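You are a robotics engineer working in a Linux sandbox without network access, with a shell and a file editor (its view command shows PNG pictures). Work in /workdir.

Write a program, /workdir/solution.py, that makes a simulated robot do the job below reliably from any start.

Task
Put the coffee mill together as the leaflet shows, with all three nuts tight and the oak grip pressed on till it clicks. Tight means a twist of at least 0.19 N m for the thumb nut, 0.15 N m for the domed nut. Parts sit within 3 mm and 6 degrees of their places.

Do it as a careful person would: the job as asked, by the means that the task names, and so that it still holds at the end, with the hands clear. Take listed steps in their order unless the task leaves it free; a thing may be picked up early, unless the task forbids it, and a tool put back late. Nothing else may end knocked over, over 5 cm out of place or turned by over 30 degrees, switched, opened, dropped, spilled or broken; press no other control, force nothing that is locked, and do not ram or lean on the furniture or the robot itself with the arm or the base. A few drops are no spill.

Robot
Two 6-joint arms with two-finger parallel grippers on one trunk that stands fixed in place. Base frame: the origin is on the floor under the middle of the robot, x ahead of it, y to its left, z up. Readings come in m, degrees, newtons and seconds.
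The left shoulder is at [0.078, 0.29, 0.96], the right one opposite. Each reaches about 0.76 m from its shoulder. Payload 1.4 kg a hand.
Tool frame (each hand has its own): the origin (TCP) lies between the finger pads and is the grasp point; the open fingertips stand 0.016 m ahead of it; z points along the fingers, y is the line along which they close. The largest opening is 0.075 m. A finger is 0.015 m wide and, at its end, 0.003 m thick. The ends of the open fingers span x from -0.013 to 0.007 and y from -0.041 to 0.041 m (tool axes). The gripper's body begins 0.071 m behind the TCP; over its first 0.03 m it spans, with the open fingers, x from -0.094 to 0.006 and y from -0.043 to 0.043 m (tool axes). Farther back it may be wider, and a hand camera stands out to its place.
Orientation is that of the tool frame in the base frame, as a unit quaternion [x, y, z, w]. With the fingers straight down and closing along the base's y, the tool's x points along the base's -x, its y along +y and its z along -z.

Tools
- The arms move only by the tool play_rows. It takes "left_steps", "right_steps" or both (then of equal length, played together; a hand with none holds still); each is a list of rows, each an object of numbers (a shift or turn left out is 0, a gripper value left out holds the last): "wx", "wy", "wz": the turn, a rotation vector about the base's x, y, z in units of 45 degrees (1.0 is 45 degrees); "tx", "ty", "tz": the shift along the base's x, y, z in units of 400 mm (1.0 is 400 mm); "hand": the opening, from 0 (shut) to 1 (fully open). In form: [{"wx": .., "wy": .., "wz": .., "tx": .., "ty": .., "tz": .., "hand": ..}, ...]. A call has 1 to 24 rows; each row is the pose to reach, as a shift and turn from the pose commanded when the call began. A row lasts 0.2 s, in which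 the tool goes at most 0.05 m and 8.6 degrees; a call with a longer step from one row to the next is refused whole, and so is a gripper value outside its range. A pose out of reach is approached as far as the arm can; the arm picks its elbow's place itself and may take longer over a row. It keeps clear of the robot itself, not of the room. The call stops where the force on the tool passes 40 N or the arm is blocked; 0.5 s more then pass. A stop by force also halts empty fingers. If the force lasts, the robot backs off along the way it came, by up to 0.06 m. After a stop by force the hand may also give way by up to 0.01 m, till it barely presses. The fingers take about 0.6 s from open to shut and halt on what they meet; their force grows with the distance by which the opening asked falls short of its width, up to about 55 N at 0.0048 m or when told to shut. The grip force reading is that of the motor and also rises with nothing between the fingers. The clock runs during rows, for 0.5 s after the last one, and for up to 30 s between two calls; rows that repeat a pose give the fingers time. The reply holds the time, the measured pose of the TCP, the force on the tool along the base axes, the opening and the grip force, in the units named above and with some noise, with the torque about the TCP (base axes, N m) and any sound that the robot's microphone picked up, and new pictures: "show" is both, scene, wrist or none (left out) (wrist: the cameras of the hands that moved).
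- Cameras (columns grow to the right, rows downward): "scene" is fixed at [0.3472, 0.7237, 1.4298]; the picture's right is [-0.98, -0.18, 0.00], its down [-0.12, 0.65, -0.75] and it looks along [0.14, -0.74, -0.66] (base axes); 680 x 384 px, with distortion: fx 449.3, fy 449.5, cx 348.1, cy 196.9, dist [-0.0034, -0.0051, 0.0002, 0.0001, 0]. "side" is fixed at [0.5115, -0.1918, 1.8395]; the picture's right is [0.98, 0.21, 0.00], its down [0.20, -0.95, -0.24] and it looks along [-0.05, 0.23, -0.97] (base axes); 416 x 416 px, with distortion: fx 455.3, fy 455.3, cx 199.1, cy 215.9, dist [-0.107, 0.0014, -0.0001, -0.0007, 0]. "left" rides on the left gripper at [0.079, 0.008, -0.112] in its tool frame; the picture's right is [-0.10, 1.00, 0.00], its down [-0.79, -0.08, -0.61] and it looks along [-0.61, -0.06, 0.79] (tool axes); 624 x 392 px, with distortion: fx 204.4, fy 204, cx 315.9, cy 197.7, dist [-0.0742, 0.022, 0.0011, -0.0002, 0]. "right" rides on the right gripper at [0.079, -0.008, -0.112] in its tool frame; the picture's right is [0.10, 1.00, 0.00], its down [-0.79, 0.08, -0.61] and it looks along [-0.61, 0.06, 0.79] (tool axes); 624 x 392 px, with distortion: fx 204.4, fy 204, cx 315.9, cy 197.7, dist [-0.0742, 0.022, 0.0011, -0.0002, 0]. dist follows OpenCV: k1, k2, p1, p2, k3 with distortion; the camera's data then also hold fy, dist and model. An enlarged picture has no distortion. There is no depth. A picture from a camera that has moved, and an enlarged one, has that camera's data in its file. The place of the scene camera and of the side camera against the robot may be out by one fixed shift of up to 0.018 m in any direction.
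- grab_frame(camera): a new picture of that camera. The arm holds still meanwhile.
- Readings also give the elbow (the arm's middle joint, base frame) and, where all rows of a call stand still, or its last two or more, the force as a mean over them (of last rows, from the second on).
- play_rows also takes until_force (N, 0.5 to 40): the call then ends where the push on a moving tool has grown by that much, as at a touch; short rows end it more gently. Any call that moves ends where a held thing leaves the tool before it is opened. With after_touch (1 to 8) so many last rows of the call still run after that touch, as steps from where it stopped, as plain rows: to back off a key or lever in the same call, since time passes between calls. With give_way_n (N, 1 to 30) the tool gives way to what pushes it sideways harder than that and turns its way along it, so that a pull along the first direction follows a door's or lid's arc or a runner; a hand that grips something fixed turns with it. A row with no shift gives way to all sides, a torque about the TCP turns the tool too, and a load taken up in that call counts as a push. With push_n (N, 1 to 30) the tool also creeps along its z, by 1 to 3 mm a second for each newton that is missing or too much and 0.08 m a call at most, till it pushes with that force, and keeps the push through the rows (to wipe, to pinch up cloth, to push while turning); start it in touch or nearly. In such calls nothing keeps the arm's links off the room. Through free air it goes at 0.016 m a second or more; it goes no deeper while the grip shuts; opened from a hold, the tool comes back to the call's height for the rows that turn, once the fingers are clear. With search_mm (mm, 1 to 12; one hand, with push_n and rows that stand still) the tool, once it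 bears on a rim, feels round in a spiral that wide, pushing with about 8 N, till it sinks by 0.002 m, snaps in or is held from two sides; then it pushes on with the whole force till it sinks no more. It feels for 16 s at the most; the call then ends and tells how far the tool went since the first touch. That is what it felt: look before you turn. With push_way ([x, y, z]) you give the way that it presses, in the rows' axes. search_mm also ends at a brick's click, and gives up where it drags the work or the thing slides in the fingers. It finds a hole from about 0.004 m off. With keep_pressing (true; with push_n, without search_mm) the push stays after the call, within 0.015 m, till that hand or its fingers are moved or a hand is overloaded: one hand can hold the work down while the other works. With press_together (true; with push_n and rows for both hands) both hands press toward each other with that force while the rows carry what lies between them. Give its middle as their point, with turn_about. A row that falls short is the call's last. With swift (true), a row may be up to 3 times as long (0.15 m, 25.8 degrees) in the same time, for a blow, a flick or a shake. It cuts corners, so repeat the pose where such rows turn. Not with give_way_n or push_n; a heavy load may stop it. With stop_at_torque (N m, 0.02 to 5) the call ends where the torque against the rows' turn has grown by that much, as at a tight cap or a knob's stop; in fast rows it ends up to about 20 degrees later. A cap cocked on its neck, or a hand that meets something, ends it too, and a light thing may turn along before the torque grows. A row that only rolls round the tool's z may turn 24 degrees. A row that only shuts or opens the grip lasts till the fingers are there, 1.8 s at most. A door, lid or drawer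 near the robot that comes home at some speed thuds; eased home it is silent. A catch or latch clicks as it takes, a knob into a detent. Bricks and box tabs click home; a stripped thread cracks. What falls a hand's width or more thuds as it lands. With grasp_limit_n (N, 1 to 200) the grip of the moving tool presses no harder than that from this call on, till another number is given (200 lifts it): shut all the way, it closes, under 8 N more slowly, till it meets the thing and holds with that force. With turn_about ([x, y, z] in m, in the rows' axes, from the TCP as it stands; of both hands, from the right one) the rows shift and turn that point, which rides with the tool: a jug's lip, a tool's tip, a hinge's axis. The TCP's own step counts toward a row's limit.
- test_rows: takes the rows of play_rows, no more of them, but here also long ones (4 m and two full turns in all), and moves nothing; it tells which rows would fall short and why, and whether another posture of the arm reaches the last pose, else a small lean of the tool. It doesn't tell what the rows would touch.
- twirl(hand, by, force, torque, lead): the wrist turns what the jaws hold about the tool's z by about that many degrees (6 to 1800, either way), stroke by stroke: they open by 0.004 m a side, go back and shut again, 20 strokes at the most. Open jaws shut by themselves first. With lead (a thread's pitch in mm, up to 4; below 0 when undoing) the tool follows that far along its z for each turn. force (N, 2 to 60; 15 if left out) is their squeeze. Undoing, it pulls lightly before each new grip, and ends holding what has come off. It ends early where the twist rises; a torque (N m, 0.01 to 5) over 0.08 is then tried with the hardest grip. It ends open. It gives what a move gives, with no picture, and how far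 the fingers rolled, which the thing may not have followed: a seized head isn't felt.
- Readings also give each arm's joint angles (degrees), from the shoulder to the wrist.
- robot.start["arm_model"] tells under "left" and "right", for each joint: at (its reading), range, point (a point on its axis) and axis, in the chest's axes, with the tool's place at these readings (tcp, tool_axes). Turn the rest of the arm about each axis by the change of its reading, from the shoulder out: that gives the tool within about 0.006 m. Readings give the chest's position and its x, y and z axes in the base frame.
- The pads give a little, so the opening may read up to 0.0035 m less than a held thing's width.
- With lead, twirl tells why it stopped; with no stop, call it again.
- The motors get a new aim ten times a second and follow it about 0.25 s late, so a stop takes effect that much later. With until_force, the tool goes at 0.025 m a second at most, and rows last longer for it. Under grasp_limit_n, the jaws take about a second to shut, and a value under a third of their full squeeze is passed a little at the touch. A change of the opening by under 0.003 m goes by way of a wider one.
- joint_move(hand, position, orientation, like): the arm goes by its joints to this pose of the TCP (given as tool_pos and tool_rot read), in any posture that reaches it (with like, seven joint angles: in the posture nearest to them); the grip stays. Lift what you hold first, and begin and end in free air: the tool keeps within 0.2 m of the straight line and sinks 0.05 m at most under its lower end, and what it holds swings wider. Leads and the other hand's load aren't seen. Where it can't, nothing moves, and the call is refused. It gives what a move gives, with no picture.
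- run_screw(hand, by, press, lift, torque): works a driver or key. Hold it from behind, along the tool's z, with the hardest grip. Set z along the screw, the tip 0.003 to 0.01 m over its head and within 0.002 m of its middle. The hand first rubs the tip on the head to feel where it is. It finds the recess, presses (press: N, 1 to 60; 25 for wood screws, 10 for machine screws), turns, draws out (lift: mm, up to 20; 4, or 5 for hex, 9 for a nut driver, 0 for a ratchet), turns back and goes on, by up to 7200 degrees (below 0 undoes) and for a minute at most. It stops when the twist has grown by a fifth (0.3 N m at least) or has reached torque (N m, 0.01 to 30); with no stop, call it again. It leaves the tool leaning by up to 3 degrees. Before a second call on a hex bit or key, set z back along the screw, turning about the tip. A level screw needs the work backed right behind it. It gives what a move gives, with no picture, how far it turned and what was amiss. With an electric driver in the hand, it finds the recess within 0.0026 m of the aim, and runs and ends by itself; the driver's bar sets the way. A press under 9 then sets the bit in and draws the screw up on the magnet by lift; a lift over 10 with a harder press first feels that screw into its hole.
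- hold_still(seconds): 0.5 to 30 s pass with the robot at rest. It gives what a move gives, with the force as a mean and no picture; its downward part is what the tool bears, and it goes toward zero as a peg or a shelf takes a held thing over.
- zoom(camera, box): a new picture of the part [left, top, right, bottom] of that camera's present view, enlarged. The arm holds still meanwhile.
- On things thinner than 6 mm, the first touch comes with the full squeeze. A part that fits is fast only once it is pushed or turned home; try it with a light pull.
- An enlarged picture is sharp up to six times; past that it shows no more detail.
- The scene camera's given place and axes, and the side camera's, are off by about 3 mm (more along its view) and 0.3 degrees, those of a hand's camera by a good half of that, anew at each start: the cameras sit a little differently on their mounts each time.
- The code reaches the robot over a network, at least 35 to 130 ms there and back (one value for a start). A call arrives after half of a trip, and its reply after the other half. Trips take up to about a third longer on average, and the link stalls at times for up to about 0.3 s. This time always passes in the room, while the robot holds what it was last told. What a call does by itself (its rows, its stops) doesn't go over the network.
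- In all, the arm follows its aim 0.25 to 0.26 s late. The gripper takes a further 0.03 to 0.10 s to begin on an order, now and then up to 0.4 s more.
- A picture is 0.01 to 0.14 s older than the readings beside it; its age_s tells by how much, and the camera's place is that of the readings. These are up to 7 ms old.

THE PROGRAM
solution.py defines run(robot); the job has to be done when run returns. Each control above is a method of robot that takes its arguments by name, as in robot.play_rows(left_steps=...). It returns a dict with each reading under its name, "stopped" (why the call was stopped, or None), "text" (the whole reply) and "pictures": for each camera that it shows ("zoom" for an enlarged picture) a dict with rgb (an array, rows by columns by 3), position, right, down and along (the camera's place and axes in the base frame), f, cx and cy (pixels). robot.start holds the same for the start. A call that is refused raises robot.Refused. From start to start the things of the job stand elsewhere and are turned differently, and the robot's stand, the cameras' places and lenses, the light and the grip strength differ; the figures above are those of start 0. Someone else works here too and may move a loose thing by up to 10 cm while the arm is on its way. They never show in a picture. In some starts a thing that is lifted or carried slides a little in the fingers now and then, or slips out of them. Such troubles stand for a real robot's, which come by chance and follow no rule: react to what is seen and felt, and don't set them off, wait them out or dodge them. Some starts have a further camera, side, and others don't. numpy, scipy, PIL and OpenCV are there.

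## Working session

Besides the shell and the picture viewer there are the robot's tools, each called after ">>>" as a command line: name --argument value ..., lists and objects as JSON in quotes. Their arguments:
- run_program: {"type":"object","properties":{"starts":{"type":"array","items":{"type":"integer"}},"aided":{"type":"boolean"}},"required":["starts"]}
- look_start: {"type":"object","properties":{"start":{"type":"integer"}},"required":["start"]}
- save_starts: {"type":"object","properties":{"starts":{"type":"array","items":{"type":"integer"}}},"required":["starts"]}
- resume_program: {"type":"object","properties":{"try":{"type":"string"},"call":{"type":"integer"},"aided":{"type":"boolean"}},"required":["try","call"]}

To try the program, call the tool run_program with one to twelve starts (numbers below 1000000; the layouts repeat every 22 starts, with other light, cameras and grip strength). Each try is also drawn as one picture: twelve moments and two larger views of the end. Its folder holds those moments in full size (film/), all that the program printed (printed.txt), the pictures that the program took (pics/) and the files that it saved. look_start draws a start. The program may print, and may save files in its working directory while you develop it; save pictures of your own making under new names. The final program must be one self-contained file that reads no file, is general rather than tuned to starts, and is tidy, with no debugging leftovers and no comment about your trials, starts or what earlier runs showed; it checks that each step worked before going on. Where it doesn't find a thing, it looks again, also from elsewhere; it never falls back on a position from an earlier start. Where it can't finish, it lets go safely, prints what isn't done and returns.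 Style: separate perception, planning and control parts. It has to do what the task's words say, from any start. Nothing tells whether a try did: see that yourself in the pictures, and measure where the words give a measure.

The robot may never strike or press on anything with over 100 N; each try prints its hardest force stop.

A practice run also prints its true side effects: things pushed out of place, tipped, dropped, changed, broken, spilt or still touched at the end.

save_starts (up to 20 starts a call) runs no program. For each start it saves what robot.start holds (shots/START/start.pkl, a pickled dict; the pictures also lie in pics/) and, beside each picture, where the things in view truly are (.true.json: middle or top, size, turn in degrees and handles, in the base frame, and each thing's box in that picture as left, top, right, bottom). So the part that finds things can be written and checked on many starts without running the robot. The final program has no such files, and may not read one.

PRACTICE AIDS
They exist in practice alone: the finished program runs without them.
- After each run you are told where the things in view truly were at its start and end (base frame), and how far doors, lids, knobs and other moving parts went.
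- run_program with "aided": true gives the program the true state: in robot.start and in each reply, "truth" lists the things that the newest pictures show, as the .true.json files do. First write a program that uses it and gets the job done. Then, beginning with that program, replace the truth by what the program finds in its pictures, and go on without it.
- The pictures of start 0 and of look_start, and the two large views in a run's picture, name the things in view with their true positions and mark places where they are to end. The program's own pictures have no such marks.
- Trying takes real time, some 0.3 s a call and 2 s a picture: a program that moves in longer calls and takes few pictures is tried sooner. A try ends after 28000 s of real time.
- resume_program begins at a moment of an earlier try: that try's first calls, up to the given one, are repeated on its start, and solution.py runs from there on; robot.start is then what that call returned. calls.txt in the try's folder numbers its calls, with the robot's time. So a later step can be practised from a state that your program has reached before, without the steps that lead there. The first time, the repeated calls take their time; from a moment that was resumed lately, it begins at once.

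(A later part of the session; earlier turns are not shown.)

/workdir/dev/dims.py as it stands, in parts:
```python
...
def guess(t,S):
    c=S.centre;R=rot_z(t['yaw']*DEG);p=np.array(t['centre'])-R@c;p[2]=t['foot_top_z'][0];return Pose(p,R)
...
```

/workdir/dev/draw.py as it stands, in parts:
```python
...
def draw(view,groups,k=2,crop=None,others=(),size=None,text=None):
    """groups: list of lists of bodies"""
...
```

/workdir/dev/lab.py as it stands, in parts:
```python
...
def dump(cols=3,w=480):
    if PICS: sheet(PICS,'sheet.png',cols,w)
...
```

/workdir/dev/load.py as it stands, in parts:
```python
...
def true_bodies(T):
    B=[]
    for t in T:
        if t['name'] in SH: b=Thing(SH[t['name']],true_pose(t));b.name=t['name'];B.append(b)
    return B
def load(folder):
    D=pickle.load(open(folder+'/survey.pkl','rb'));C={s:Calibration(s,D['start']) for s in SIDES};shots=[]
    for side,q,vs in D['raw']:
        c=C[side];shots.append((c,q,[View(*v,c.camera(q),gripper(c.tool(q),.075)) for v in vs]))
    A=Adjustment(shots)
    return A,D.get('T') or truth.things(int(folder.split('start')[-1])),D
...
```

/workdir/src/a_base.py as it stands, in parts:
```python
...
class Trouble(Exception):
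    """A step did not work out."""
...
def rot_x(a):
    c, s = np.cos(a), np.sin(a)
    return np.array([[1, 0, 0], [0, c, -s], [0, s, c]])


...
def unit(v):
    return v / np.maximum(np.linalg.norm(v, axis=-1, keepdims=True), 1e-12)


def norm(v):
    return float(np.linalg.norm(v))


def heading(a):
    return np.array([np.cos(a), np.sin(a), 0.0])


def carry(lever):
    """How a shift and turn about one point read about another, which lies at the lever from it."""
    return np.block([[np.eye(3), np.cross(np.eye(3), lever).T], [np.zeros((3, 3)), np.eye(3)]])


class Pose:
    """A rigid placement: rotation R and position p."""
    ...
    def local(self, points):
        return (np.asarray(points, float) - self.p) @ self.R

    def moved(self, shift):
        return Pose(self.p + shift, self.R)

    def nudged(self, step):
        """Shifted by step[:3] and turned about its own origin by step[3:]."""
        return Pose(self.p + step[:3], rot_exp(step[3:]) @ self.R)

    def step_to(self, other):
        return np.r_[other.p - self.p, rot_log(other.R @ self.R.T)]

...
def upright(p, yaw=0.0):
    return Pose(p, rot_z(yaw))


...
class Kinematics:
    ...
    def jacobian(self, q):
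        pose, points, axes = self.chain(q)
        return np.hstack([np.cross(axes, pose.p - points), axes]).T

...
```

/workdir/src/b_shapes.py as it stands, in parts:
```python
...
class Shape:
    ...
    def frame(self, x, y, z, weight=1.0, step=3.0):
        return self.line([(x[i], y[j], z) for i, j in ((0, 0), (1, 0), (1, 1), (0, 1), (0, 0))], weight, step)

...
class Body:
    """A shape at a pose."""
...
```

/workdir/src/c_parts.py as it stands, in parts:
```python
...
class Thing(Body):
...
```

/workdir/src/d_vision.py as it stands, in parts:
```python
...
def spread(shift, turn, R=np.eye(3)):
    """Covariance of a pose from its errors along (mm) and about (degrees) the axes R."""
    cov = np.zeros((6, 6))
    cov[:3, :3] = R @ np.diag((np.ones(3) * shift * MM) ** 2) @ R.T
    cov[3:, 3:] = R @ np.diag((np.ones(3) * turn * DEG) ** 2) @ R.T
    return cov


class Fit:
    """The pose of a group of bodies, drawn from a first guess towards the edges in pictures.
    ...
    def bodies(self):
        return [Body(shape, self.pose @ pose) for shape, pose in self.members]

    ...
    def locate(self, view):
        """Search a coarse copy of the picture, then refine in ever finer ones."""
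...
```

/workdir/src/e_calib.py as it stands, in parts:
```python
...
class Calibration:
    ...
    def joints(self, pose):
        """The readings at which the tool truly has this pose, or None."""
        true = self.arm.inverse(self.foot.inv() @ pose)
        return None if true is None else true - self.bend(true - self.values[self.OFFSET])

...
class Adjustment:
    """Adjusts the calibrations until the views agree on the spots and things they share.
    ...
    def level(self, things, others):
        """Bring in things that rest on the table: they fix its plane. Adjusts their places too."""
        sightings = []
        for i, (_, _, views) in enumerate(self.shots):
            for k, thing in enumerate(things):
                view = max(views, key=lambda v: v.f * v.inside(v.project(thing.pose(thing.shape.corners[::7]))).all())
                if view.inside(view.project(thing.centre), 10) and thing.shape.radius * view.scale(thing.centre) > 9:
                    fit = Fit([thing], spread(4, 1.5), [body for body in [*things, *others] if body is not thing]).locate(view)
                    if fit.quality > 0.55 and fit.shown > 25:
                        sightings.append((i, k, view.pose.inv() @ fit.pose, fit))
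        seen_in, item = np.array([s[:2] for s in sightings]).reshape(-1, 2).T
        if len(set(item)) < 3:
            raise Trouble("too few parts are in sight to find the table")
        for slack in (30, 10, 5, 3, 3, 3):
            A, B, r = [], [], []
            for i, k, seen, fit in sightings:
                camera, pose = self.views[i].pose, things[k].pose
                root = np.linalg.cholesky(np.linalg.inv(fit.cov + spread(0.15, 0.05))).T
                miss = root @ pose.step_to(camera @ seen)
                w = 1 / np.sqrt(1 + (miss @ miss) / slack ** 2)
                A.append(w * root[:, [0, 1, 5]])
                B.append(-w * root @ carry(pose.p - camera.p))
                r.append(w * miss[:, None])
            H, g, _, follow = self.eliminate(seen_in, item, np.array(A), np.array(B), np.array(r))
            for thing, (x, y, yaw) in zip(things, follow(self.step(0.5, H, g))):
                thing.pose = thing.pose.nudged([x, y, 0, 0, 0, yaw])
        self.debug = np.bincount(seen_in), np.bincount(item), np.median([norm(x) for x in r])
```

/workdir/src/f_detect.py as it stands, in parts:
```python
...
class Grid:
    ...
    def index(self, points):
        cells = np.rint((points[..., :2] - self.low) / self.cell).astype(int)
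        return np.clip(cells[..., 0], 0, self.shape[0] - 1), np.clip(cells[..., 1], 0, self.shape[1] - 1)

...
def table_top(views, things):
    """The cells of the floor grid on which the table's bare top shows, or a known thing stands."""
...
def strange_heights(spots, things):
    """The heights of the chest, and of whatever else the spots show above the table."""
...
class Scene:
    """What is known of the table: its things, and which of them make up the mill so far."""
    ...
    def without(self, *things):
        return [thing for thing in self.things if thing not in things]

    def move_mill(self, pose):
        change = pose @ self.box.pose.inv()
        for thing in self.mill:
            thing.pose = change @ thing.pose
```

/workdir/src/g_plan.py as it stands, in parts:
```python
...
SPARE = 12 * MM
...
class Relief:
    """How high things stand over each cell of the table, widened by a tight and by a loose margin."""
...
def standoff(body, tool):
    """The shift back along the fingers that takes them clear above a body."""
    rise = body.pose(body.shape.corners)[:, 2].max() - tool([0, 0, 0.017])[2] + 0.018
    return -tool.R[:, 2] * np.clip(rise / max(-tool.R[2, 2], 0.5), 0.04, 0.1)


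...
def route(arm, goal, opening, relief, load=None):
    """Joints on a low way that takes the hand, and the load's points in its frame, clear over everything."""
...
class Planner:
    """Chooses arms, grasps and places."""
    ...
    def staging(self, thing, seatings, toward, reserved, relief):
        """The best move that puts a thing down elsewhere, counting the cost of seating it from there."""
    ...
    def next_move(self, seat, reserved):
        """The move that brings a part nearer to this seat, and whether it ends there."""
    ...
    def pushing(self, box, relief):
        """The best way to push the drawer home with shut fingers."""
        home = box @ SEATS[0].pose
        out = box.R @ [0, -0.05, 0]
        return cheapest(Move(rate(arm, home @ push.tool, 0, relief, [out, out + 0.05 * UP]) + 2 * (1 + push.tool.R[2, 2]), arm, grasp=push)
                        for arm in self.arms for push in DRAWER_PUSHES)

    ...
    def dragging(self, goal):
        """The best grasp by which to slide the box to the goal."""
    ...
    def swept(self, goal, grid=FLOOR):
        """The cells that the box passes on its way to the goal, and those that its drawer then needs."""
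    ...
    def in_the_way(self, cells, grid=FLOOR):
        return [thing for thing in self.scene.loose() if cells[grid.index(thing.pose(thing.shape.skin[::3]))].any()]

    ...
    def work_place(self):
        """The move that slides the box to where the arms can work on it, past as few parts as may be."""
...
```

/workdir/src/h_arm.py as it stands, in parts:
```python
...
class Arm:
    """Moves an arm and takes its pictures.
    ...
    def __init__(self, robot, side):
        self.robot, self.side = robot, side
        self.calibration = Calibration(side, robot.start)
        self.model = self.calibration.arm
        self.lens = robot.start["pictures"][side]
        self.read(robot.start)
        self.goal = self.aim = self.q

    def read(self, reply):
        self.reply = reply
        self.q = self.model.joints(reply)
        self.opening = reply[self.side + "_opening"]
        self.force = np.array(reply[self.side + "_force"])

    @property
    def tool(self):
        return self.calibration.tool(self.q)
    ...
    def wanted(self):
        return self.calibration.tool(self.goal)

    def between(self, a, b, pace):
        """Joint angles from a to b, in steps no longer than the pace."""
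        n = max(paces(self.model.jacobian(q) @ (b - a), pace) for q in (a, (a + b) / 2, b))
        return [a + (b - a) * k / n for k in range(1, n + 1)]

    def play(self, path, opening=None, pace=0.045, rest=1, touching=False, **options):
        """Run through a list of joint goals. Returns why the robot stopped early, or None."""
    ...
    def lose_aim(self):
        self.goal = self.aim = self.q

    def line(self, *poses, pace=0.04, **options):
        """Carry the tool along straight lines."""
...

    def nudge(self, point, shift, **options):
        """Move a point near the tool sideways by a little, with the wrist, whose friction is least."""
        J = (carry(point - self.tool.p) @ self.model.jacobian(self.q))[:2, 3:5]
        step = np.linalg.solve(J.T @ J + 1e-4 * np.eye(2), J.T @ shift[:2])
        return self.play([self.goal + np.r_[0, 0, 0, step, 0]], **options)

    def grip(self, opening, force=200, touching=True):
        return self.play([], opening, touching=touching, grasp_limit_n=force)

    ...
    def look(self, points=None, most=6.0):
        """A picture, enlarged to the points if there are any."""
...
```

```bash
cd /workdir; cat dev/lab.py dev/survey.py dev/load.py dev/p1.py dev/truth.py dev/draw.py dev/sheet.py dev/plot.py solution.py; ls runs
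```

```text
"""helpers for physics experiments"""
from load import *
from h_arm import *
from survey import SURVEY,PARK,station
import io,copyreg
class Counted:
    def __init__(s,robot,n=0): s.r=robot;s.n=n;s.start=robot.start;s.Refused=robot.Refused
    def __getattr__(s,k):
        f=getattr(s.r,k)
        def call(**kw):
            s.n+=1;return f(**kw)
        return call
SHAPES={k:v for k,v in globals().items() if isinstance(v,Shape)};SHAPES.update({f'F{k}':v for k,v in FINGERS.items()})
class P(pickle.Pickler):
    def persistent_id(s,o):
        if isinstance(o,Counted): return 'robot'
        if isinstance(o,Shape):
            for k,v in SHAPES.items():
                if v is o: return k
def save(robot,state,tag=''):
    with open(f'state_{robot.n}.pkl','wb') as f: P(f).dump(state)
    print('saved',robot.n,tag)
def restore(robot,folder,n):
    robot=Counted(robot,n)
    class U(pickle.Unpickler):
        def persistent_load(s,k): return robot if k=='robot' else SHAPES[k]
    return robot,U(open(f'/workdir/runs/{folder}/state_{n}.pkl','rb')).load()
def begin(robot):
    robot=Counted(robot);arms={s:Arm(robot,s) for s in SIDES};shots=[]
    T=truth.things(int(os.getcwd().split('start')[-1]))
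    for arm in arms.values(): arm.play([station(arm,*PARK)],.075)
    for arm in arms.values():
        for st in SURVEY:
            arm.play([station(arm,*st)])
            vs=[arm.look()]+[arm.view(robot.zoom(camera=arm.side,box=b)['pictures']['zoom']) for b in([32,50,312,226],[312,50,592,226])]
            shots.append((arm.calibration,arm.q,vs))
        arm.play([station(arm,*PARK)])
    A=Adjustment(shots);B=true_bodies(T);A.level([b for b in B if b.pose.tilt<.1 and b.pose.p[2]<.742],[])
    report(A)
    return robot,(arms,B)
PICS=[]
def named(B,name): return [b for b in B if b.name==name]
def around(bodies,m=.008):
    c=np.concatenate([b.pose(b.shape.corners[::3]) for b in bodies]);return np.concatenate([c+d for d in np.r_[np.eye(3),-np.eye(3)]*m])
def see(arm,bodies,cov,others=(),points=None,text='',m=.008,keep=True):
    v=arm.look(around(bodies,m) if points is None else points);f=Fit(bodies,cov,others).locate(v)
    d=bodies[0].pose.step_to(f.pose)/np.repeat([MM,DEG],3)
    print(f'  see {text} q {f.quality:.2f} n {f.shown:.0f} d',d,'sd',np.sqrt(np.diag(f.cov))/np.repeat([MM,DEG],3))
    if keep: PICS.append(draw(v,[f.bodies],1,others=others,text=f'{len(PICS)} {text}'))
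    return f
def snap(arm,points=None,text=''):
    v=arm.look(points);im=v.rgb.copy();cv2.putText(im,f'{len(PICS)} {text}',(3,16),0,.55,(255,255,0),1,cv2.LINE_AA);PICS.append(im)
def dump(cols=3,w=480):
    if PICS: sheet(PICS,'sheet.png',cols,w)
def outward(arm,p): return np.arctan2(*(p-arm.model.base)[1::-1])
def status(arm,text=''):
    print(f'  {text}: short',arm.tool.step_to(arm.wanted)/np.repeat([MM,DEG],3),'F',arm.force,'open %.1f'%(arm.opening/MM),arm.reply['stopped'] or '',[l for l in arm.reply['text'].split('\n') if 'sound' in l.lower() or 'heard' in l.lower()])
def travel(arm,pose,z=1.0,opening=None):
    a=arm.tool;path=[]
    for P_ in(a,pose):
        for zz in np.arange(z,P_.p[2],-.01):
            q=arm.calibration.joints(Pose([*P_.p[:2],zz],P_.R))
            if q is not None and (q>arm.model.low+.05).all() and (q<arm.model.high-.05).all() and q[2]>.45: path.append(q);break
    s=arm.play(path+[arm.calibration.joints(pose.moved(UP*.01))],opening)
    if s: print('STOP',s)
    arm.line(pose,pace=.01)
def pick(arm,b,B,az,lean,h,width,force=15,at=(0,0),spare=.018):
    G=lambda:Pose(b.pose([*at,h]),tool_turn(az,lean));O=[x for x in B if x is not b]
    travel(arm,G().moved(UP*.05),opening=width+spare)
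    b.pose=upright(see(arm,[b],spread([4,4,2],[.3,.3,3]),O,text='hover',m=.015).pose.p,b.pose.yaw)
    arm.line(G(),pace=.012);status(arm,'down')
    b.pose=see(arm,[b],spread([1.5,1.5,1],[.4,.4,3]),O,text='at',keep=False).pose
    print('   part in tool',arm.tool.local(b.pose([*at,h]))/MM)
    before=arm.tool.inv()@b.pose
    arm.grip(0,force);status(arm,'grip')
    arm.line(arm.wanted.moved(UP*.04),pace=.01)
    return hold(arm,b,before,True)
def hold(arm,b,rel,first=False,keep=True):
    b.pose=arm.tool@rel
    f=see(arm,[b],spread([1.5,1.5,1.5] if first else .7,[1,2,1] if first else .7,arm.tool.R),text='held',keep=keep)
    b.pose=f.pose;rel=arm.tool.inv()@b.pose;print('   held',rel.p/MM,'tilt %.2f'%(b.pose.tilt/DEG),'axis.y %.2f'%(rel.R[1,2]/DEG),'open %.1f'%(arm.opening/MM))
    return rel
def aimed(arm,rel,p,R=None):
    """tool pose that has the held part upright at p, turned as little as may be"""
    now=arm.tool@rel
    return (upright(p,now.yaw) if R is None else Pose(p,R))@rel.inv()
def insert(arm,b,rel,group,seat,entry,az,lean,yaw=None,final=True):
    """group[0] is the reference; seat, entry in its frame (mm)"""
    ref=group[0];at=lambda z:ref.pose(np.array([*seat[:2],z])*MM)
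    def goal(z,R):
        part=R@rel.R;k=np.cross(part[:,2],ref.pose.R[:,2]);part=rot_exp(k)@part
        if yaw is not None: part=ref.pose.R@rot_z(yaw)
        return Pose(at(z),part)@rel.inv()
    def sight(cov,text,keep):
        f=see(arm,group,cov,[Body(b.shape,arm.tool@rel)],text=text,keep=keep,m=.002)
        for g,n in zip(group,f.bodies): g.pose=n.pose
    R=tool_turn(az,lean)
    travel(arm,goal(entry+20,R),1.03)
    rel=hold(arm,b,rel,keep=False);sight(spread(3,.5),'box',False)
    arm.line(goal(entry+3,R),pace=.005)
    for k in range(5):
        sight(spread(1,.3),'box',k==0)
        part=arm.tool@rel;err=ref.pose.local(part.p)/MM-[*seat[:2],entry];print('  ERR',err,'tilt %.2f'%((ref.pose.inv()@part).tilt/DEG))
        if norm(err[:2])<.4: break
        arm.nudge(part.p,at(entry)-part.p)
    arm.line(arm.wanted.moved(-ref.pose.R[:,2]*(err[2]+5)*MM),pace=.002,touching=True);status(arm,'in')
    sight(spread(1,.3),'box',False);rel=hold(arm,b,rel);print('  NOW',ref.pose.local(b.pose.p)/MM-[*seat[:2],entry])
    if final:
        arm.line(arm.wanted.moved(-ref.pose.R[:,2]*(entry-5-seat[2]+1)*MM),pace=.006,touching=True);status(arm,'home')
        sight(spread(1,.3),'box',False);rel=hold(arm,b,rel);print('  END',ref.pose.local(b.pose.p)/MM-seat)
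    return rel
def extra(r):
    skip=('left_','right_','chest','t:')
    return ' | '.join(l for l in r['text'].split('\n') if not l.startswith(skip))
def twirl(arm,**kw):
    z=arm.tool.p.copy();t=arm.reply['t'];r=arm.robot.twirl(hand=arm.side,**kw);arm.read(r);arm.lose_aim()
    print('  twirl',kw,extra(r),'moved',(arm.tool.p-z)/MM,'dt %.1f'%(r['t']-t),'open %.1f'%(arm.opening/MM))
def where(arm,b,ref,text='',keep=False):
    v=arm.look(around([ref],.002));f=Fit([ref],spread(2,1),[b]).locate(v);ref.pose=f.pose
    v=arm.look(around([b],.01));g=Fit([b],spread(3,2),[ref]).locate(v);b.pose=g.pose
    if keep: PICS.append(draw(v,[g.bodies],1,others=[ref],text=f'{len(PICS)} {text}'))
    print('  where',text,ref.pose.local(b.pose.p)/MM,'tilt %.1f'%((ref.pose.inv()@b.pose).tilt/DEG),'q %.2f %.2f'%(f.quality,g.quality),'ref',ref.pose.p/MM,'%.1f'%(ref.pose.yaw/DEG))
import sys; sys.path[:0]=["/workdir/dev","/workdir/src"]
from h_arm import *
SURVEY=[(-10,4,88,80,0,0),(-15,30,62,82,-8,60),(5,38,52,82,10,95),(15,28,56,76,0,0),(28,34,60,84,0,-90),(45,22,72,54,5,10),(50,32,62,84,-5,0),(62,28,62,82,12,-65),(52,4,88,82,-10,-30),(25,0,97,70,15,40)]
PARK=(-35,-5,88,82,0,0)
def station(arm,*q):
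    s=arm.model.sign
    return np.array(q)*DEG*[s,1,1,1,s,s]
def survey(arms):
    shots=[]
    for arm in arms: arm.go([station(arm,*PARK)],.075)
    for arm in arms:
        for st in SURVEY:
            arm.go([station(arm,*st)])
            v=arm.look();shots.append((arm.calibration,arm.q,v))
        arm.go([station(arm,*PARK)])
    return shots
if __name__=='__main__':
    import truth
    class R: start=truth.start(0)
    a=Arm(R,'right')
    for st in SURVEY+[PARK]:
        P=a.model.forward(station(a,*st));C=P@a.calibration.mount
        print(st,np.round(P.p,2),np.round(C.p,2),np.round(C.R[:,2],2))
import os;os.environ['OPENBLAS_NUM_THREADS']='1'
from draw import *
from e_calib import *
import time,truth
SH={'mill box':BOX,'grounds drawer':DRAWER,'ring burr':RING,'burr spindle':SPINDLE,'copper hopper':HOPPER,'iron bridge':BRIDGE,'coil spring':SPRING,'grind wheel':WHEEL,'nylon collar':COLLAR,'iron crank':CRANK,'long brass spacer':SPACER,'domed nut':DOME,'oak grip':GRIP,'thumb nut':NUT}
def true_pose(t):
    S=SH[t['name']].shape;R=rot_z(t['yaw']*DEG)
    if t['tilt']>45: R=R@rot_y(np.pi/2);return Pose(np.array(t['centre'])-R@S.centre,R)
    p=np.array(t['centre'])-R@S.centre;p[2]=t['foot_top_z'][0];return Pose(p,R)
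def true_bodies(T):
    B=[]
    for t in T:
        if t['name'] in SH: b=Thing(SH[t['name']],true_pose(t));b.name=t['name'];B.append(b)
    return B
def load(folder):
    D=pickle.load(open(folder+'/survey.pkl','rb'));C={s:Calibration(s,D['start']) for s in SIDES};shots=[]
    for side,q,vs in D['raw']:
        c=C[side];shots.append((c,q,[View(*v,c.camera(q),gripper(c.tool(q),.075)) for v in vs]))
    A=Adjustment(shots)
    return A,D.get('T') or truth.things(int(folder.split('start')[-1])),D
RUNS=['/workdir/runs/014_start142','/workdir/runs/014_start137','/workdir/runs/014_start139','/workdir/runs/013_start141']
def report(A):
    print('   play',A.play.std(0)/np.repeat([MM,DEG],3))
    for c in A.arms: v=c.values;print('   foot',v[:3]/MM,v[3:6]/DEG,'off',v[6:12]/DEG,'sag',v[13:17]/DEG,'mount',v[18:21]/MM)
if __name__=='__main__':
    for f in RUNS:
        t=time.time();A,T,D=load(f);print(f[-9:],'%.1f'%(time.time()-t),A.sure.sum())
        B=[b for b in true_bodies(T) if b.pose.tilt<.1 and b.pose.p[2]<.742];P0=np.array([b.pose.p for b in B])
        for k in range(2):
            t=time.time();A.level(B,[]);print('  level %.1f'%(time.time()-t),A.debug)
        report(A)
        P=np.array([b.pose.p for b in B]);X=np.c_[P0[:,:2],np.ones(len(P))];M=np.linalg.lstsq(X,P[:,:2],rcond=None)[0];print(M.ravel()*1000,np.abs(X@M-P[:,:2]).max(1)/MM)
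from lab import *
def with_rack(B):
    s=named(B,'burr spindle')[0];r=Thing(RACK,upright([*s.pose.p[:2],TABLE],s.pose.yaw));r.name='rack';return B+[r]
def show(scene,goal=None,cells=None):
    im=np.zeros((*FLOOR.shape,3),np.uint8);im[scene.top]=(60,120,70);h=Relief(scene,scene.things).heights-TABLE
    if cells is not None: im[cells>0]//=2;im[cells>0,2]+=110
    m=h>.001;im[m]=np.clip(90+h[m,None]*[1400,900,500],0,255)
    im=np.ascontiguousarray(im)
    if goal: 
        c=np.stack(FLOOR.index(goal([(-.074,-.074,0),(0,-.1,0),(.074,-.074,0),(.074,.074,0),(-.074,.074,0)])),-1)[:,::-1];cv2.polylines(im,[c.astype(np.int32)],True,(255,0,0),2)
    return im[::-1,::-1][30:460]
if __name__=='__main__':
    ims=[]
    for f in RUNS:
        A,T,D=load(f);B=with_rack(true_bodies(T));A.level([b for b in B if b.pose.tilt<.1 and b.pose.p[2]<.742 and b.kind is not RACK],[])
        t=time.time();scene=Scene(B,table_top(A.views,B),strange_heights(A.places[A.sure],B));print('map %.1f'%(time.time()-t))
        class R: start=D['start']
        arms=[Arm(R,s) for s in SIDES]
        for a,c in zip(arms,A.arms): a.calibration=c
        pl=Planner(scene,arms);t=time.time();m=pl.work_place();print('work %.1f'%(time.time()-t),m.cost,m.arm and m.arm.side,m.end and (m.end.p,m.end.yaw/DEG),m.end and [x.kind.name for x in pl.in_the_way(pl.swept(m.end))])
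        ims.append(show(scene,m.end,m.end and pl.swept(m.end)))
    sheet(ims,'v.png',2)
import json,glob,pickle,numpy as np
def things(s):
    T={}
    for f in glob.glob(f'/workdir/shots/{s%22}/pics/*.true.json'):
        for t in json.load(open(f))['things']:
            T[(t['name'],tuple(t['centre']))]=t
    return list(T.values())
def start(s): return pickle.load(open(f'/workdir/shots/{s}/start.pkl','rb'))
import sys,pickle; sys.path[:0]=['/workdir/dev','/workdir/src']
from d_vision import *
from sheet import sheet
np.set_printoptions(precision=2,suppress=True,linewidth=170)
def draw(view,groups,k=2,crop=None,others=(),size=None,text=None):
    """groups: list of lists of bodies"""
    im=cv2.resize(view.rgb,None,fx=k,fy=k,interpolation=cv2.INTER_CUBIC);allp=[]
    cols=[(255,0,0),(0,255,255),(255,0,255),(0,0,255),(255,255,0)]
    for i,g in enumerate(groups):
        o=Outline(g,view,others)
        for p in (o.pixels+.5)*k-.5: cv2.circle(im,(int(p[0]*16),int(p[1]*16)),12,cols[i%5],-1,cv2.LINE_AA,4);allp.append(p)
    if crop and allp:
        allp=np.array(allp);lo=np.maximum(allp.min(0)-crop,0).astype(int);hi=(allp.max(0)+crop).astype(int)
        im=im[lo[1]:hi[1],lo[0]:hi[0]]
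    if size:
        s=min(size[0]/im.shape[1],size[1]/im.shape[0]);im=cv2.resize(im,None,fx=s,fy=s,interpolation=cv2.INTER_AREA if s<1 else cv2.INTER_CUBIC)
    im=np.ascontiguousarray(im)
    if text: cv2.putText(im,text,(3,16),0,.55,(255,255,0),1,cv2.LINE_AA)
    return im
import sys,glob,numpy as np,cv2
def sheet(files,out,cols=3,w=None,label=True):
    ims=[]
    for f in files:
        im=cv2.imread(f) if isinstance(f,str) else np.ascontiguousarray(f[...,::-1])
        if w: im=cv2.resize(im,(w,int(round(im.shape[0]*w/im.shape[1]))),interpolation=cv2.INTER_AREA)
        if label and isinstance(f,str): cv2.putText(im,f.split('/')[-1][:-4],(3,14),0,.5,(0,255,255),1)
        ims.append(im)
    H=max(i.shape[0] for i in ims);W=max(i.shape[1] for i in ims)
    rows=(len(ims)+cols-1)//cols
    S=np.zeros((rows*H,cols*W,3),np.uint8)
    for k,i in enumerate(ims): S[k//cols*H:k//cols*H+i.shape[0],k%cols*W:k%cols*W+i.shape[1]]=i
    cv2.imwrite(out,S)
if __name__=='__main__':
    sheet(sys.argv[3:],'/workdir/dev/v.png',int(sys.argv[1]),int(sys.argv[2]) or None)
import numpy as np,cv2
def scatter(series,xr,yr,title='',size=(300,240)):
    W,H=size;im=np.full((H,W,3),255,np.uint8);f=lambda x,y:(int((x-xr[0])/(xr[1]-xr[0])*W),int(H-(y-yr[0])/(yr[1]-yr[0])*H))
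    cv2.line(im,f(xr[0],0),f(xr[1],0),(180,180,180));cv2.line(im,f(0,yr[0]),f(0,yr[1]),(180,180,180))
    for (x,y),c in zip(series,[(0,0,255),(255,0,0),(0,160,0),(200,0,200),(0,0,0),(255,150,0)]):
        for a,b in zip(x,y): cv2.circle(im,f(a,b),2,c,-1)
    cv2.putText(im,title,(3,12),0,.4,(0,0,0),1);return im
import sys; sys.path[:0]=['/workdir/dev','/workdir/src']
from lab import *
def run(robot):
    robot,((arms,B),rel)=restore(robot,'018_start3',178)
    try:
        arm=arms['left'];box=named(B,'mill box')[0]
        nut=max(named(B,'thumb nut'),key=lambda b:b.pose.p[2]);az=outward(arm,box.pose.p)
        T=lambda a,dz=0:Pose(nut.pose.p+UP*(.013+dz),tool_turn(az+a*DEG))
        arm.line(T(60));arm.grip(0,200);status(arm,'grip');y0=arm.tool.yaw
        for a in range(55,-30,-6):
            arm.line(T(a),pace=.02,touching=True,rest=3)
            print(a,'turn %.1f lag %.2f'%(wrap(arm.tool.yaw-y0)/DEG,arm.tool.step_to(arm.wanted)[5]/DEG),'Tz %.2f'%arm.reply['left_ft_torque'][2],'F',arm.force,'gf',arm.reply['left_grip_force'],extra(arm.reply)[70:])
        arm.grip(.036);where(arm,nut,box,keep=True)
        arm.line(T(0),pace=.04);arm.grip(0,200)
        for d in([0,0,.01],[0,0,.01],[0,0,-.02],[0,-.01,0],[0,-.01,0],[0,-.02,0],[0,-.02,0]):
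            arm.line(arm.wanted.moved(np.array(d)),pace=.005,touching=True,rest=3);status(arm,str(d))
        where(arm,nut,box,keep=True)
        arm.grip(.036);arm.line(arm.wanted.moved(UP*.05))
    finally: dump()
001_start0
003_start0
005_start0
006_start0
006_start110
006_start22
006_start44
006_start66
006_start88
007_start0
008_start21
008_start4
008_start5
009_start4
010_start4
011_start0
012_start132
012_start133
012_start134
012_start135
012_start136
012_start137
012_start138
012_start139
012_start140
012_start141
012_start142
013_start141
014_start137
014_start139
014_start142
015_start3
016_start3
017_start3
018_start3
019_start3
```

```bash
cd /workdir; ls start0/pics shots/3 shots/3/pics; python -c "
import json
d=json.load(open('shots/3/pics/000_scene.true.json')) if __import__('os').path.exists('shots/3/pics/000_scene.true.json') else None
print(json.dumps(d)[:3000])"
```

```text
shots/3:
pics
start.pkl

shots/3/pics:
000_left.json
000_left.png
000_left.true.json
000_right.json
000_right.png
000_right.true.json
000_scene.json
000_scene.png
000_scene.true.json
000_side.json
000_side.png
000_side.true.json

start0/pics:
000_left.json
000_left.png
000_right.json
000_right.png
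000_scene.json
000_scene.png
000_side.json
000_side.png
{"time_s": 0.0, "things": [{"name": "mill box", "centre": [0.386, 0.197, 0.816], "size": [0.148, 0.152, 0.153], "yaw": -50.0, "tilt": 0, "foot_top_z": [0.74, 0.893], "box": [305, 175, 403, 278]}, {"name": "grounds drawer", "centre": [0.222, 0.277, 0.763], "size": [0.1, 0.146, 0.046], "yaw": -42.0, "tilt": 0, "foot_top_z": [0.74, 0.786], "box": [247, 172, 312, 237]}, {"name": "ring burr", "centre": [0.456, 0.366, 0.75], "size": [0.048, 0.058, 0.02], "yaw": -115.0, "tilt": 0, "foot_top_z": [0.74, 0.76], "box": [364, 160, 388, 180]}, {"name": "burr spindle", "centre": [0.594, 0.206, 0.82], "size": [0.029, 0.028, 0.145], "yaw": -49.0, "tilt": 0, "foot_top_z": [0.747, 0.892], "box": [442, 180, 461, 223]}, {"name": "copper hopper", "centre": [0.326, 0.496, 0.76], "size": [0.086, 0.084, 0.041], "yaw": -123.0, "tilt": 0, "foot_top_z": [0.74, 0.781], "box": [300, 118, 335, 146]}, {"name": "iron bridge", "centre": [0.782, 0.161, 0.748], "size": [0.132, 0.024, 0.016], "yaw": 42.0, "tilt": 0, "foot_top_z": [0.74, 0.756], "box": [516, 210, 558, 257]}, {"name": "coil spring", "centre": [0.356, 0.364, 0.748], "size": [0.018, 0.018, 0.016], "yaw": -61.0, "tilt": 0, "foot_top_z": [0.74, 0.756], "box": [330, 170, 337, 180]}, {"name": "grind wheel", "centre": [0.43, 0.019, 0.746], "size": [0.042, 0.04, 0.012], "yaw": -128.0, "tilt": 0, "foot_top_z": [0.74, 0.752], "box": [375, 298, 396, 319]}, {"name": "nylon collar", "centre": [0.568, -0.064, 0.745], "size": [0.026, 0.025, 0.01], "yaw": -171.0, "tilt": 0, "foot_top_z": [0.74, 0.75], "box": [456, 335, 471, 351]}, {"name": "iron crank", "centre": [0.514, -0.024, 0.757], "size": [0.108, 0.019, 0.034], "yaw": 27.0, "tilt": 0, "foot_top_z": [0.74, 0.774], "box": [406, 306, 456, 344]}, {"name":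 "long brass spacer", "centre": [0.569, 0.074, 0.761], "size": [0.015, 0.014, 0.042], "yaw": 174.0, "tilt": 0, "foot_top_z": [0.74, 0.782], "box": [445, 266, 456, 282]}, {"name": "long brass spacer", "centre": [0.633, 0.106, 0.761], "size": [0.015, 0.014, 0.042], "yaw": -109.0, "tilt": 0, "foot_top_z": [0.74, 0.782], "box": [472, 249, 483, 266]}, {"name": "domed nut", "centre": [0.264, 0.07, 0.751], "size": [0.025, 0.024, 0.023], "yaw": -67.0, "tilt": 0, "foot_top_z": [0.74, 0.763], "box": [293, 285, 306, 299]}, {"name": "oak grip", "centre": [0.517, 0.125, 0.758], "size": [0.027, 0.026, 0.037], "yaw": 27.0, "tilt": 0, "foot_top_z": [0.74, 0.777], "box": [413, 246, 428, 263]}, {"name": "thumb nut", "centre": [0.461, 0.105, 0.746], "size": [0.025, 0.024, 0.012], "yaw": 27.0, "tilt": 0, "foot_top_z": [0.74, 0.752], "box": [388, 261, 401, 275]}, {"name": "thumb nut", "centre": [0.586, 0.294, 0.746], "size": [0.025, 0.024, 0.012], "yaw": 67.0, "tilt": 0, "foot_top_z": [0.74, 0.752], "box": [430, 186, 442, 198]}]}
```

```bash
cd /workdir; python - <<'E'
import re
p='src/e_calib.py';s=open(p).read()
s=s.replace("        self.debug = np.bincount(seen_in), np.bincount(item), np.median([norm(x) for x in r])\n","        log('level', np.bincount(seen_in), np.bincount(item), np.median([norm(x) for x in r]))\n")
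open(p,'w').write(s)
p='src/h_arm.py';s=open(p).read()
s=s.replace("""        self.lens = robot.start["pictures"][side]
""","""        self.lens = robot.start["pictures"][side]
        self.load = self.hold = None
""")
s=s.replace("""        self.force = np.array(reply[self.side + "_force"])
""","""        self.force = np.array(reply[self.side + "_force"])
        if self.load:
            self.load.pose = self.tool @ self.hold
""")
open(p,'w').write(s)
E
cat > dev/dbg.py <<'E'
"""debug hooks, injected as builtins (their call lines are stripped from the final program)"""
import os;os.environ['OPENBLAS_NUM_THREADS']='1'
import builtins,pickle,time,sys,numpy as np,cv2
np.set_printoptions(precision=2,suppress=True,linewidth=170)
class S: robot=None;file=None;n=0;pics=True
def log(*a):
    t=' '.join('%.2f'%x if isinstance(x,(float,np.floating)) else str(x) for x in a)
    if S.robot is None: print(t);return
    if S.file is None: S.file=open('log.txt','w')
    S.file.write(f'{S.robot.n} {t}\n');S.file.flush()
def trace(view,fit,text):
    from draw import draw
    from a_base import MM,DEG
    d=fit.guess.step_to(fit.pose)/np.repeat([MM,DEG],3)
    log(f'  see {text} q{fit.quality:.2f} n{fit.shown:.0f} d',np.round(d,1))
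    if S.robot is not None and S.pics:
        os.makedirs('t',exist_ok=True);S.n+=1
        cv2.imwrite(f't/{S.robot.n:04d}_{S.n%10}.jpg',draw(view,[fit.bodies],1,others=fit.others,text=f'{S.robot.n} {text} {fit.quality:.2f}')[...,::-1])
def status(arm,text=''):
    from a_base import MM,DEG
    r=arm.reply;x=[l for l in r['text'].split('\n') if 'sound' in l.lower() or 'heard' in l.lower()]
    log(f'  {text}: t{r["t"]:.0f} short',np.round(arm.tool.step_to(arm.wanted)/np.repeat([MM,DEG],3),1),'F',np.round(arm.force),'open %.1f'%(arm.opening/MM),r['stopped'] or '',x or '')
builtins.log=log;builtins.trace=trace;builtins.status=status;builtins.checkpoint=lambda *a:None
E
cat > src/i_skills.py <<'E'
from h_arm import *


# ======================================================================================
# Control: skills
# ======================================================================================

class Lost(Trouble):
    """A thing is not where it was thought to be."""

    def __init__(self, thing):
        super().__init__(f"the {thing.kind.name} is not where it was")
        self.thing = thing


def surround(bodies, margin):
    corners = np.concatenate([body.pose(body.shape.corners[::3]) for body in bodies])
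    return np.concatenate([corners + way for way in margin * np.r_[np.eye(3), -np.eye(3)]])


class Worker:
    """What the arms can do with the things of a scene. One arm works while the other is parked."""

    PARK = (-35, -5, 88, 82, 0, 0)
    SURE = 0.4

    def __init__(self, arms, scene):
        self.arms, self.scene, self.planner = arms, scene, Planner(scene, arms)

    # ---- Looking ----

    def sight(self, arm, bodies, cov, margin, view=None):
        view = view or arm.look(surround(bodies, margin))
        fit = Fit(bodies, cov, self.scene.without(*bodies)).locate(view)
        trace(view, fit, bodies[0].kind.name)
        return fit

    def watch(self, arm, thing, slack):
        """Look at a thing at rest, which lies within about the slack (mm) of its supposed place."""
        if thing is self.scene.box:
            return self.watch_mill(arm, slack)
        fit = self.sight(arm, [thing], spread([slack, slack, slack / 2], [0.4, 0.4, slack]), 3 * slack * MM)
        if fit.quality < self.SURE:
            raise Lost(thing)
        thing.pose = fit.pose

    def watch_mill(self, arm, slack):
        fit = self.sight(arm, self.scene.mill, spread(slack, [0.4, 0.4, slack / 2]), slack * MM)
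        if fit.quality < self.SURE:
            raise Lost(self.scene.box)
        self.scene.move_mill(fit.pose)

    def watch_load(self, arm):
        """See how the load sits in the fingers."""
        thing, cov = arm.load, spread([1.5, 1, 1.5], [1.5, 3, 1.5], arm.tool.R)
        view = arm.look(surround([thing], 0.008))
        fit = self.sight(arm, [thing], cov, 0, view)
        if fit.quality < self.SURE:
            raise Lost(thing)
        thing.pose, arm.hold = fit.pose, arm.tool.inv() @ fit.pose

    # ---- Travelling ----

    def travel(self, arm, goal, opening=None):
        load = arm.load and arm.hold(arm.load.shape.skin)
        path = route(arm, goal, max(opening or 0, arm.opening), self.planner.relief(arm.load), load)
        stop = arm.play(path, opening)
        status(arm, 'travel')
        if stop:
            raise Trouble(f"the {arm.side} arm was stopped: {stop}")

    def park(self, arm):
        goal = arm.station(self.PARK)
        if np.abs(arm.q - goal).max() > 5 * DEG:
            self.travel(arm, goal)

    def reach(self, arm, tool, opening=None):
        goal = arm.calibration.joints(tool)
        if goal is None:
            raise Trouble(f"the {arm.side} arm does not reach")
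        for other in self.arms:
            if other is not arm:
                self.park(other)
        self.travel(arm, goal, opening)

    # ---- Taking and leaving ----

    def close_on(self, move):
        """Put the fingers round a thing and shut them."""
        arm, thing, grasp = move.arm, move.thing, move.grasp
        thing.pose = move.start
        back = standoff(thing, thing.pose @ grasp.tool)
        self.reach(arm, (thing.pose @ grasp.tool).moved(back), grasp.width + SPARE)
        self.watch(arm, thing, 4)
        if norm(move.start.step_to(thing.pose) * [1, 1, 1, 0, 0, 0.05]) > 0.01:
            raise Trouble(f"the {thing.kind.name} has moved")
        tool = thing.pose @ grasp.tool
        arm.line(tool.moved(back), tool.moved(unit(back) * max(norm(back) - 0.016, 0.012)), pace=0.015)
        self.watch(arm, thing, 1.5)
        arm.line(thing.pose @ grasp.tool, pace=0.008)
        log('  off', (arm.tool.inv() @ thing.pose @ grasp.tool).p / MM)
        hold = arm.tool.inv() @ thing.pose
        arm.grip(0, thing.kind.squeeze)
        status(arm, 'grip')
        if abs(arm.opening + 1.5 * MM - grasp.width) > 4 * MM:
            self.let_go(arm, thing, grasp.width + SPARE)
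            raise Lost(thing)
        return hold

    def take(self, move):
        arm, thing = move.arm, move.thing
        hold = self.close_on(move)
        arm.load, arm.hold = thing, hold
        arm.line(arm.wanted.moved(0.03 * UP), pace=0.01)
        status(arm, 'lift')
        self.watch_load(arm)

    def let_go(self, arm, thing, opening, back=None):
        arm.load = None
        arm.grip(opening)
        arm.lose_aim()
        arm.line(arm.tool.moved(standoff(thing, arm.tool) if back is None else back), pace=0.015)

    def leave(self, move):
        """Stand the load on the table."""
        arm, thing = move.arm, move.thing
        self.reach(arm, move.end.moved(0.025 * UP) @ arm.hold.inv())
        self.watch_load(arm)
        arm.line(move.end.moved(0.006 * UP) @ arm.hold.inv(), pace=0.01)
        arm.line(move.end.moved(-0.002 * UP) @ arm.hold.inv(), pace=0.003, touching=True)
        status(arm, 'down')
        thing.pose = upright([*thing.pose.p[:2], TABLE], thing.pose.yaw)
        self.let_go(arm, thing, move.grasp.width + SPARE)
        self.watch(arm, thing, 2)

    def drag(self, move):
        """Slide the box over the table."""
        arm, box = move.arm, move.thing
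        hold = self.close_on(move)
        arm.load, arm.hold = box, hold
        start, step = box.pose, box.pose.step_to(move.end)
        arm.line(*[start.nudged(step * share).moved(0.002 * UP) @ hold.inv() for share in np.linspace(0.1, 1, 10)], pace=0.012, touching=True)
        status(arm, 'dragged')
        self.let_go(arm, box, move.grasp.width + SPARE)
        self.watch_mill(arm, 3)
        log('  box off goal', box.pose.step_to(move.end) / np.repeat([MM, DEG], 3))

    # ---- Fitting ----

    def align(self, arm, target, within):
        """Bring the load over a pose that is given as a function, since each look corrects it."""
        thing = arm.load
        for _ in range(6):
            self.watch_mill(arm, 1)
            miss = thing.pose.step_to(target())
            log('  miss', miss / np.repeat([MM, DEG], 3))
            if norm(miss[3:]) > 0.8 * DEG or norm(miss[:3]) > 3 * MM:
                arm.line(target() @ arm.hold.inv(), pace=0.005)
            elif norm(miss[:2]) > within:
                arm.nudge(thing.pose.p, miss[:3], miss[5])
            else:
                return

    def sink(self, arm, depth, pace):
        arm.line(arm.wanted.moved(-self.scene.box.pose.R[:, 2] * depth), pace=pace, touching=True)

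    def height(self, thing):
        return self.scene.box.pose.local(thing.pose.p)[2]

    def wiggle(self, arm, radius):
        """Feel round for an opening while the load bears on its rim."""
        a = np.linspace(0, 4 * np.pi, 17)[1:]
        size = radius * np.minimum(1, 2 - np.abs(a - 2 * np.pi) / np.pi)
        steps = [arm.wrist_step(arm.load.pose.p, r * heading(x), r / 0.04 * np.sin(1.5 * x)) for r, x in zip(size, a)]
        arm.play([arm.goal + step for step in steps], touching=True)

    def insert(self, move, seat):
        """Thread the load through its gates and leave it in its seat."""
        arm, thing, box = move.arm, move.thing, self.scene.box
        place = box.pose.inv() @ move.end

        def at(height):
            return box.pose @ Pose([*place.p[:2], height], place.R)

        self.reach(arm, at(seat.over + 0.014) @ arm.hold.inv())
        self.watch_load(arm)
        self.watch_mill(arm, 3)
        for gate in seat.gates:
            arm.line(at(seat.over + 0.014 if gate == seat.gates[0] else self.height(thing)) @ arm.hold.inv(), at(gate + 0.003) @ arm.hold.inv(), pace=0.007)
            self.align(arm, lambda: at(gate + 0.003), 0.35 * MM)
            self.sink(arm, self.height(thing) - max(gate - 0.006, place.p[2] - 0.002), 0.002)
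            status(arm, f'gate {(self.height(thing) - gate) / MM:.1f}')
            for radius in (1.2 * MM, 2.2 * MM, 3.2 * MM):
                if self.height(thing) > gate - 2 * MM:
                    self.wiggle(arm, radius)
                    status(arm, f'wiggled {(self.height(thing) - gate) / MM:.1f}')
        self.sink(arm, box.pose.local((arm.wanted @ arm.hold).p)[2] - place.p[2] + 0.002, 0.006)
        status(arm, f'home {(self.height(thing) - place.p[2]) / MM:.1f}')
        self.let_go(arm, thing, move.grasp.width + 8 * MM)
        self.inspect(arm, thing, place)

    def inspect(self, arm, thing, place):
        """Measure how far a part lies from its place in the box's frame."""
        self.watch_mill(arm, 2)
        fit = self.sight(arm, [thing], spread(1.5, 2), 0.008)
        thing.pose = fit.pose
        miss = place.step_to(self.scene.box.pose.inv() @ thing.pose)
        log('  SEATED', thing.kind.name, miss / np.repeat([MM, DEG], 3))
        return miss

    def slide_drawer(self, move):
        """Set the drawer's rear end on the ledge of the box and slide it most of the way in."""
        arm, drawer, box = move.arm, move.thing, self.scene.box
        out = Pose(Planner.DRAWER_OUT.p + 1.4 * MM * UP, rot_x(-0.7 * DEG))
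        self.reach(arm, box.pose @ out.moved([0, -0.004, 0.03]) @ arm.hold.inv())
        self.watch_load(arm)
        self.watch_mill(arm, 3)
        arm.line(box.pose @ out.moved(0.005 * UP) @ arm.hold.inv(), pace=0.007)
        self.align(arm, lambda: box.pose @ out.moved(0.005 * UP), 1 * MM)
        arm.line(box.pose @ out.moved(-0.001 * UP) @ arm.hold.inv(), pace=0.003, touching=True)
        status(arm, f'ledge {box.pose.local(drawer.pose.p) / MM}')
        arm.line(box.pose @ out.moved([0, 0.02, -0.001]) @ arm.hold.inv(), pace=0.004, touching=True)
        status(arm, f'entered {box.pose.local(drawer.pose.p) / MM}')
        arm.line(box.pose @ Planner.DRAWER_IN @ arm.hold.inv(), pace=0.008, touching=True)
        status(arm, f'in {box.pose.local(drawer.pose.p) / MM}')
        self.let_go(arm, drawer, move.grasp.width + 8 * MM, -0.05 * arm.tool.R[:, 2])
        self.inspect(arm, drawer, Planner.DRAWER_IN)

    def push_drawer(self, drawer):
        box = self.scene.box
        move = self.planner.pushing(box.pose, self.planner.relief(drawer))
        arm = move.arm

        def at(out, up=0.0):
            return box.pose @ SEATS[0].pose.moved([0, -out, up]) @ move.grasp.tool

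        out = SEATS[0].pose.p[1] - box.pose.local(drawer.pose.p)[1] + 0.008
        self.reach(arm, at(out, 0.05), 0)
        self.watch_mill(arm, 3)
        arm.line(at(out), pace=0.012)
        arm.line(at(-0.005), pace=0.005, touching=True)
        status(arm, 'pushed')
        drawer.pose = box.pose @ SEATS[0].pose
        arm.line(at(0.015), at(0.02, 0.05), pace=0.015)
        return self.inspect(arm, drawer, SEATS[0].pose)
E
python - <<'E'
p='/workdir/src/h_arm.py';s=open(p).read()
a=s.index("    def nudge(");b=s.index("    def grip(")
s=s[:a]+'''    def wrist_step(self, point, shift, turn):
        """The change of the wrist's joints that shifts a point sideways and turns it about the upright."""
        J = (carry(point - self.tool.p) @ self.model.jacobian(self.q))[[0, 1, 5], 3:] * [[1], [1], [0.05]]
        return np.r_[0, 0, 0, np.linalg.solve(J.T @ J + 5e-5 * np.eye(3), J.T @ [*shift[:2], 0.05 * turn])]

    def nudge(self, point, shift, turn=0.0, **options):
        """Make a small move with the wrist, whose friction is least."""
        return self.play([self.goal + self.wrist_step(point, shift, turn)], **options)

'''+s[b:]
s=s.replace('''    def between(self, a, b, pace):''','''    def station(self, degrees):
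        """Joint angles that are given for the right arm, mirrored for the left."""
        return np.array(degrees) * DEG * [self.model.sign, 1, 1, 1, self.model.sign, self.model.sign]

    def between(self, a, b, pace):''')
open(p,'w').write(s)
E
cat > src/j_job.py <<'E'
from i_skills import *


class Job:
    STATIONS = ((-10, 4, 88, 80, 0, 0), (-15, 30, 62, 82, -8, 60), (5, 38, 52, 82, 10, 95), (15, 28, 56, 76, 0, 0),
                (28, 34, 60, 84, 0, -90), (45, 22, 72, 54, 5, 10), (50, 32, 62, 84, -5, 0), (62, 28, 62, 82, 12, -65),
                (52, 4, 88, 82, -10, -30), (25, 0, 97, 70, 15, 40))
    HALVES = ([32, 50, 312, 226], [312, 50, 592, 226])

    def __init__(self, robot):
        self.arms = [Arm(robot, side) for side in SIDES]
        self.reserved = np.zeros(FLOOR.shape, np.uint8)
        self.done = 0

    def survey(self):
        shots = []
        for arm in self.arms:
            arm.play([arm.station(Worker.PARK)], Arm.WIDEST)
        for arm in self.arms:
            for station in self.STATIONS:
                arm.play([arm.station(station)])
                views = [arm.look()] + [arm.view(arm.robot.zoom(camera=arm.side, box=half)["pictures"]["zoom"]) for half in self.HALVES]
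                shots.append((arm.calibration, arm.q, views))
            arm.play([arm.station(Worker.PARK)])
        adjustment = Adjustment(shots)
        things = true_things(shots)
        adjustment.level([thing for thing in things if thing.pose.tilt < 0.1 and thing.pose.p[2] < 0.742 and thing.kind is not RACK], [])
        self.scene = Scene(things, table_top(adjustment.views, things), strange_heights(adjustment.places[adjustment.sure], things))
        self.worker = Worker(self.arms, self.scene)

    def make_room(self):
        worker, planner = self.worker, self.worker.planner
        plan = planner.work_place()
        log('work place', plan.cost, plan.arm and plan.arm.side, plan.end.p, plan.end.yaw / DEG, 'from', self.scene.box.pose.p, self.scene.box.pose.yaw / DEG)
        self.reserved = planner.swept(plan.end)
        for thing in sorted(planner.in_the_way(self.reserved), key=lambda thing: -thing.pose.p[2]):
            relief = planner.relief(thing)
            seat = next(seat for seat in SEATS if seat.kind is thing.kind)
            seatings = planner.seatings(seat, Relief(self.scene, [Body(BOX.shape, plan.end)]), plan.end)
            move = planner.staging(thing, seatings, seatings[0].arm, self.reserved, relief)
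            log('CLEAR', thing.kind.name, move.cost, move.arm.side, move.end.p)
            worker.take(move)
            worker.leave(move)
        if plan.arm:
            worker.drag(planner.dragging(plan.end))

    def fit(self, seat):
        worker = self.worker
        while True:
            move, seats = worker.planner.next_move(seat, self.reserved)
            log('MOVE', seat.kind.name, seats, move.cost, move.arm.side, move.start.p, 'lean', np.arccos(-(move.end @ move.grasp.tool).R[2, 2]) / DEG)
            worker.take(move)
            if seats:
                break
            worker.leave(move)
        if seat.kind is DRAWER:
            worker.slide_drawer(move)
            worker.push_drawer(move.thing)
        else:
            worker.insert(move, seat)
        self.scene.mill.append(move.thing)

    def run(self):
        steps = [self.survey, self.make_room] + [lambda seat=seat: self.fit(seat) for seat in SEATS]
        for step in steps[self.done:]:
            step()
            self.done += 1
            checkpoint(self)
E
cat > dev/rig.py <<'E'
"""runs the job with debug hooks, checkpoints and (optionally) truth for the first detection"""
import sys;sys.path[:0]=['/workdir/dev','/workdir/src']
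import dbg,builtins,os,pickle,time,traceback
from j_job import *
import truth
from load import true_bodies
class Counted:
    def __init__(s,robot,n=0): s.r=robot;s.n=n;s.start=robot.start;s.Refused=robot.Refused;dbg.S.robot=s
    def __getattr__(s,k):
        f=getattr(s.r,k)
        def call(**kw):
            s.n+=1;return f(**kw)
        return call
REG={k:v for k,v in globals().items() if isinstance(v,(Shape,Kind))};REG.update({f'F{k}':v for k,v in FINGERS.items()});REG.update({'shape '+k.name:k.shape for k in KINDS})
REG.update({f'seat{i}':s for i,s in enumerate(SEATS)})
IDS={id(v):k for k,v in REG.items()}
class P(pickle.Pickler):
    def persistent_id(s,o):
        return 'robot' if isinstance(o,Counted) else IDS.get(id(o))
def checkpoint(job):
    n=dbg.S.robot.n
    with open(f'state_{n}.pkl','wb') as f: P(f).dump(job)
    log('CHECKPOINT',n,'done',job.done,'cpu %.0f'%time.process_time())
    if job.done>=STOP[0]: raise KeyboardInterrupt
STOP=[99]
builtins.checkpoint=checkpoint
def unpickle(path,robot=None):
    class U(pickle.Unpickler):
        def persistent_load(s,k): return robot if k=='robot' else REG[k]
    return U(open(path,'rb')).load()
def restore(robot,folder,n): return unpickle(f'/workdir/runs/{folder}/state_{n}.pkl',Counted(robot,n))
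def keep_survey(shots):
    raw=[(c.arm.side,q,[(v.rgb,v.f,v.centre) for v in vs]) for c,q,vs in shots]
    pickle.dump(dict(start=dbg.S.robot.start,raw=raw),open('survey.pkl','wb'))
def true_things(shots):
    keep_survey(shots)
    B=true_bodies(truth.things(int(os.getcwd().split('start')[-1])))
    s=[b for b in B if b.kind is SPINDLE][0]
    return B+[Thing(RACK,upright([*s.pose.p[:2],TABLE],s.pose.yaw))]
builtins.true_things=true_things;builtins.keep_survey=keep_survey
def go(robot,resume=None,stop=99,then=None):
    job=restore(robot,*resume) if resume else Job(Counted(robot));STOP[0]=stop
    try:
        (then or Job.run)(job)
    except KeyboardInterrupt: pass
    except Exception:
        t=traceback.format_exc();log(t);print(t[-600:])
E
sed -i 's/^import os;os.environ.*/import sys;sys.path[:0]=["\/workdir\/dev","\/workdir\/src"];import dbg/; s/,A.debug)/)/' dev/load.py
cat > solution.py <<'E'
import sys; sys.path[:0]=['/workdir/dev','/workdir/src']
from rig import *
def run(robot):
    go(robot,stop=9)
E
python -c "import solution"
```

```text
(no output)
```

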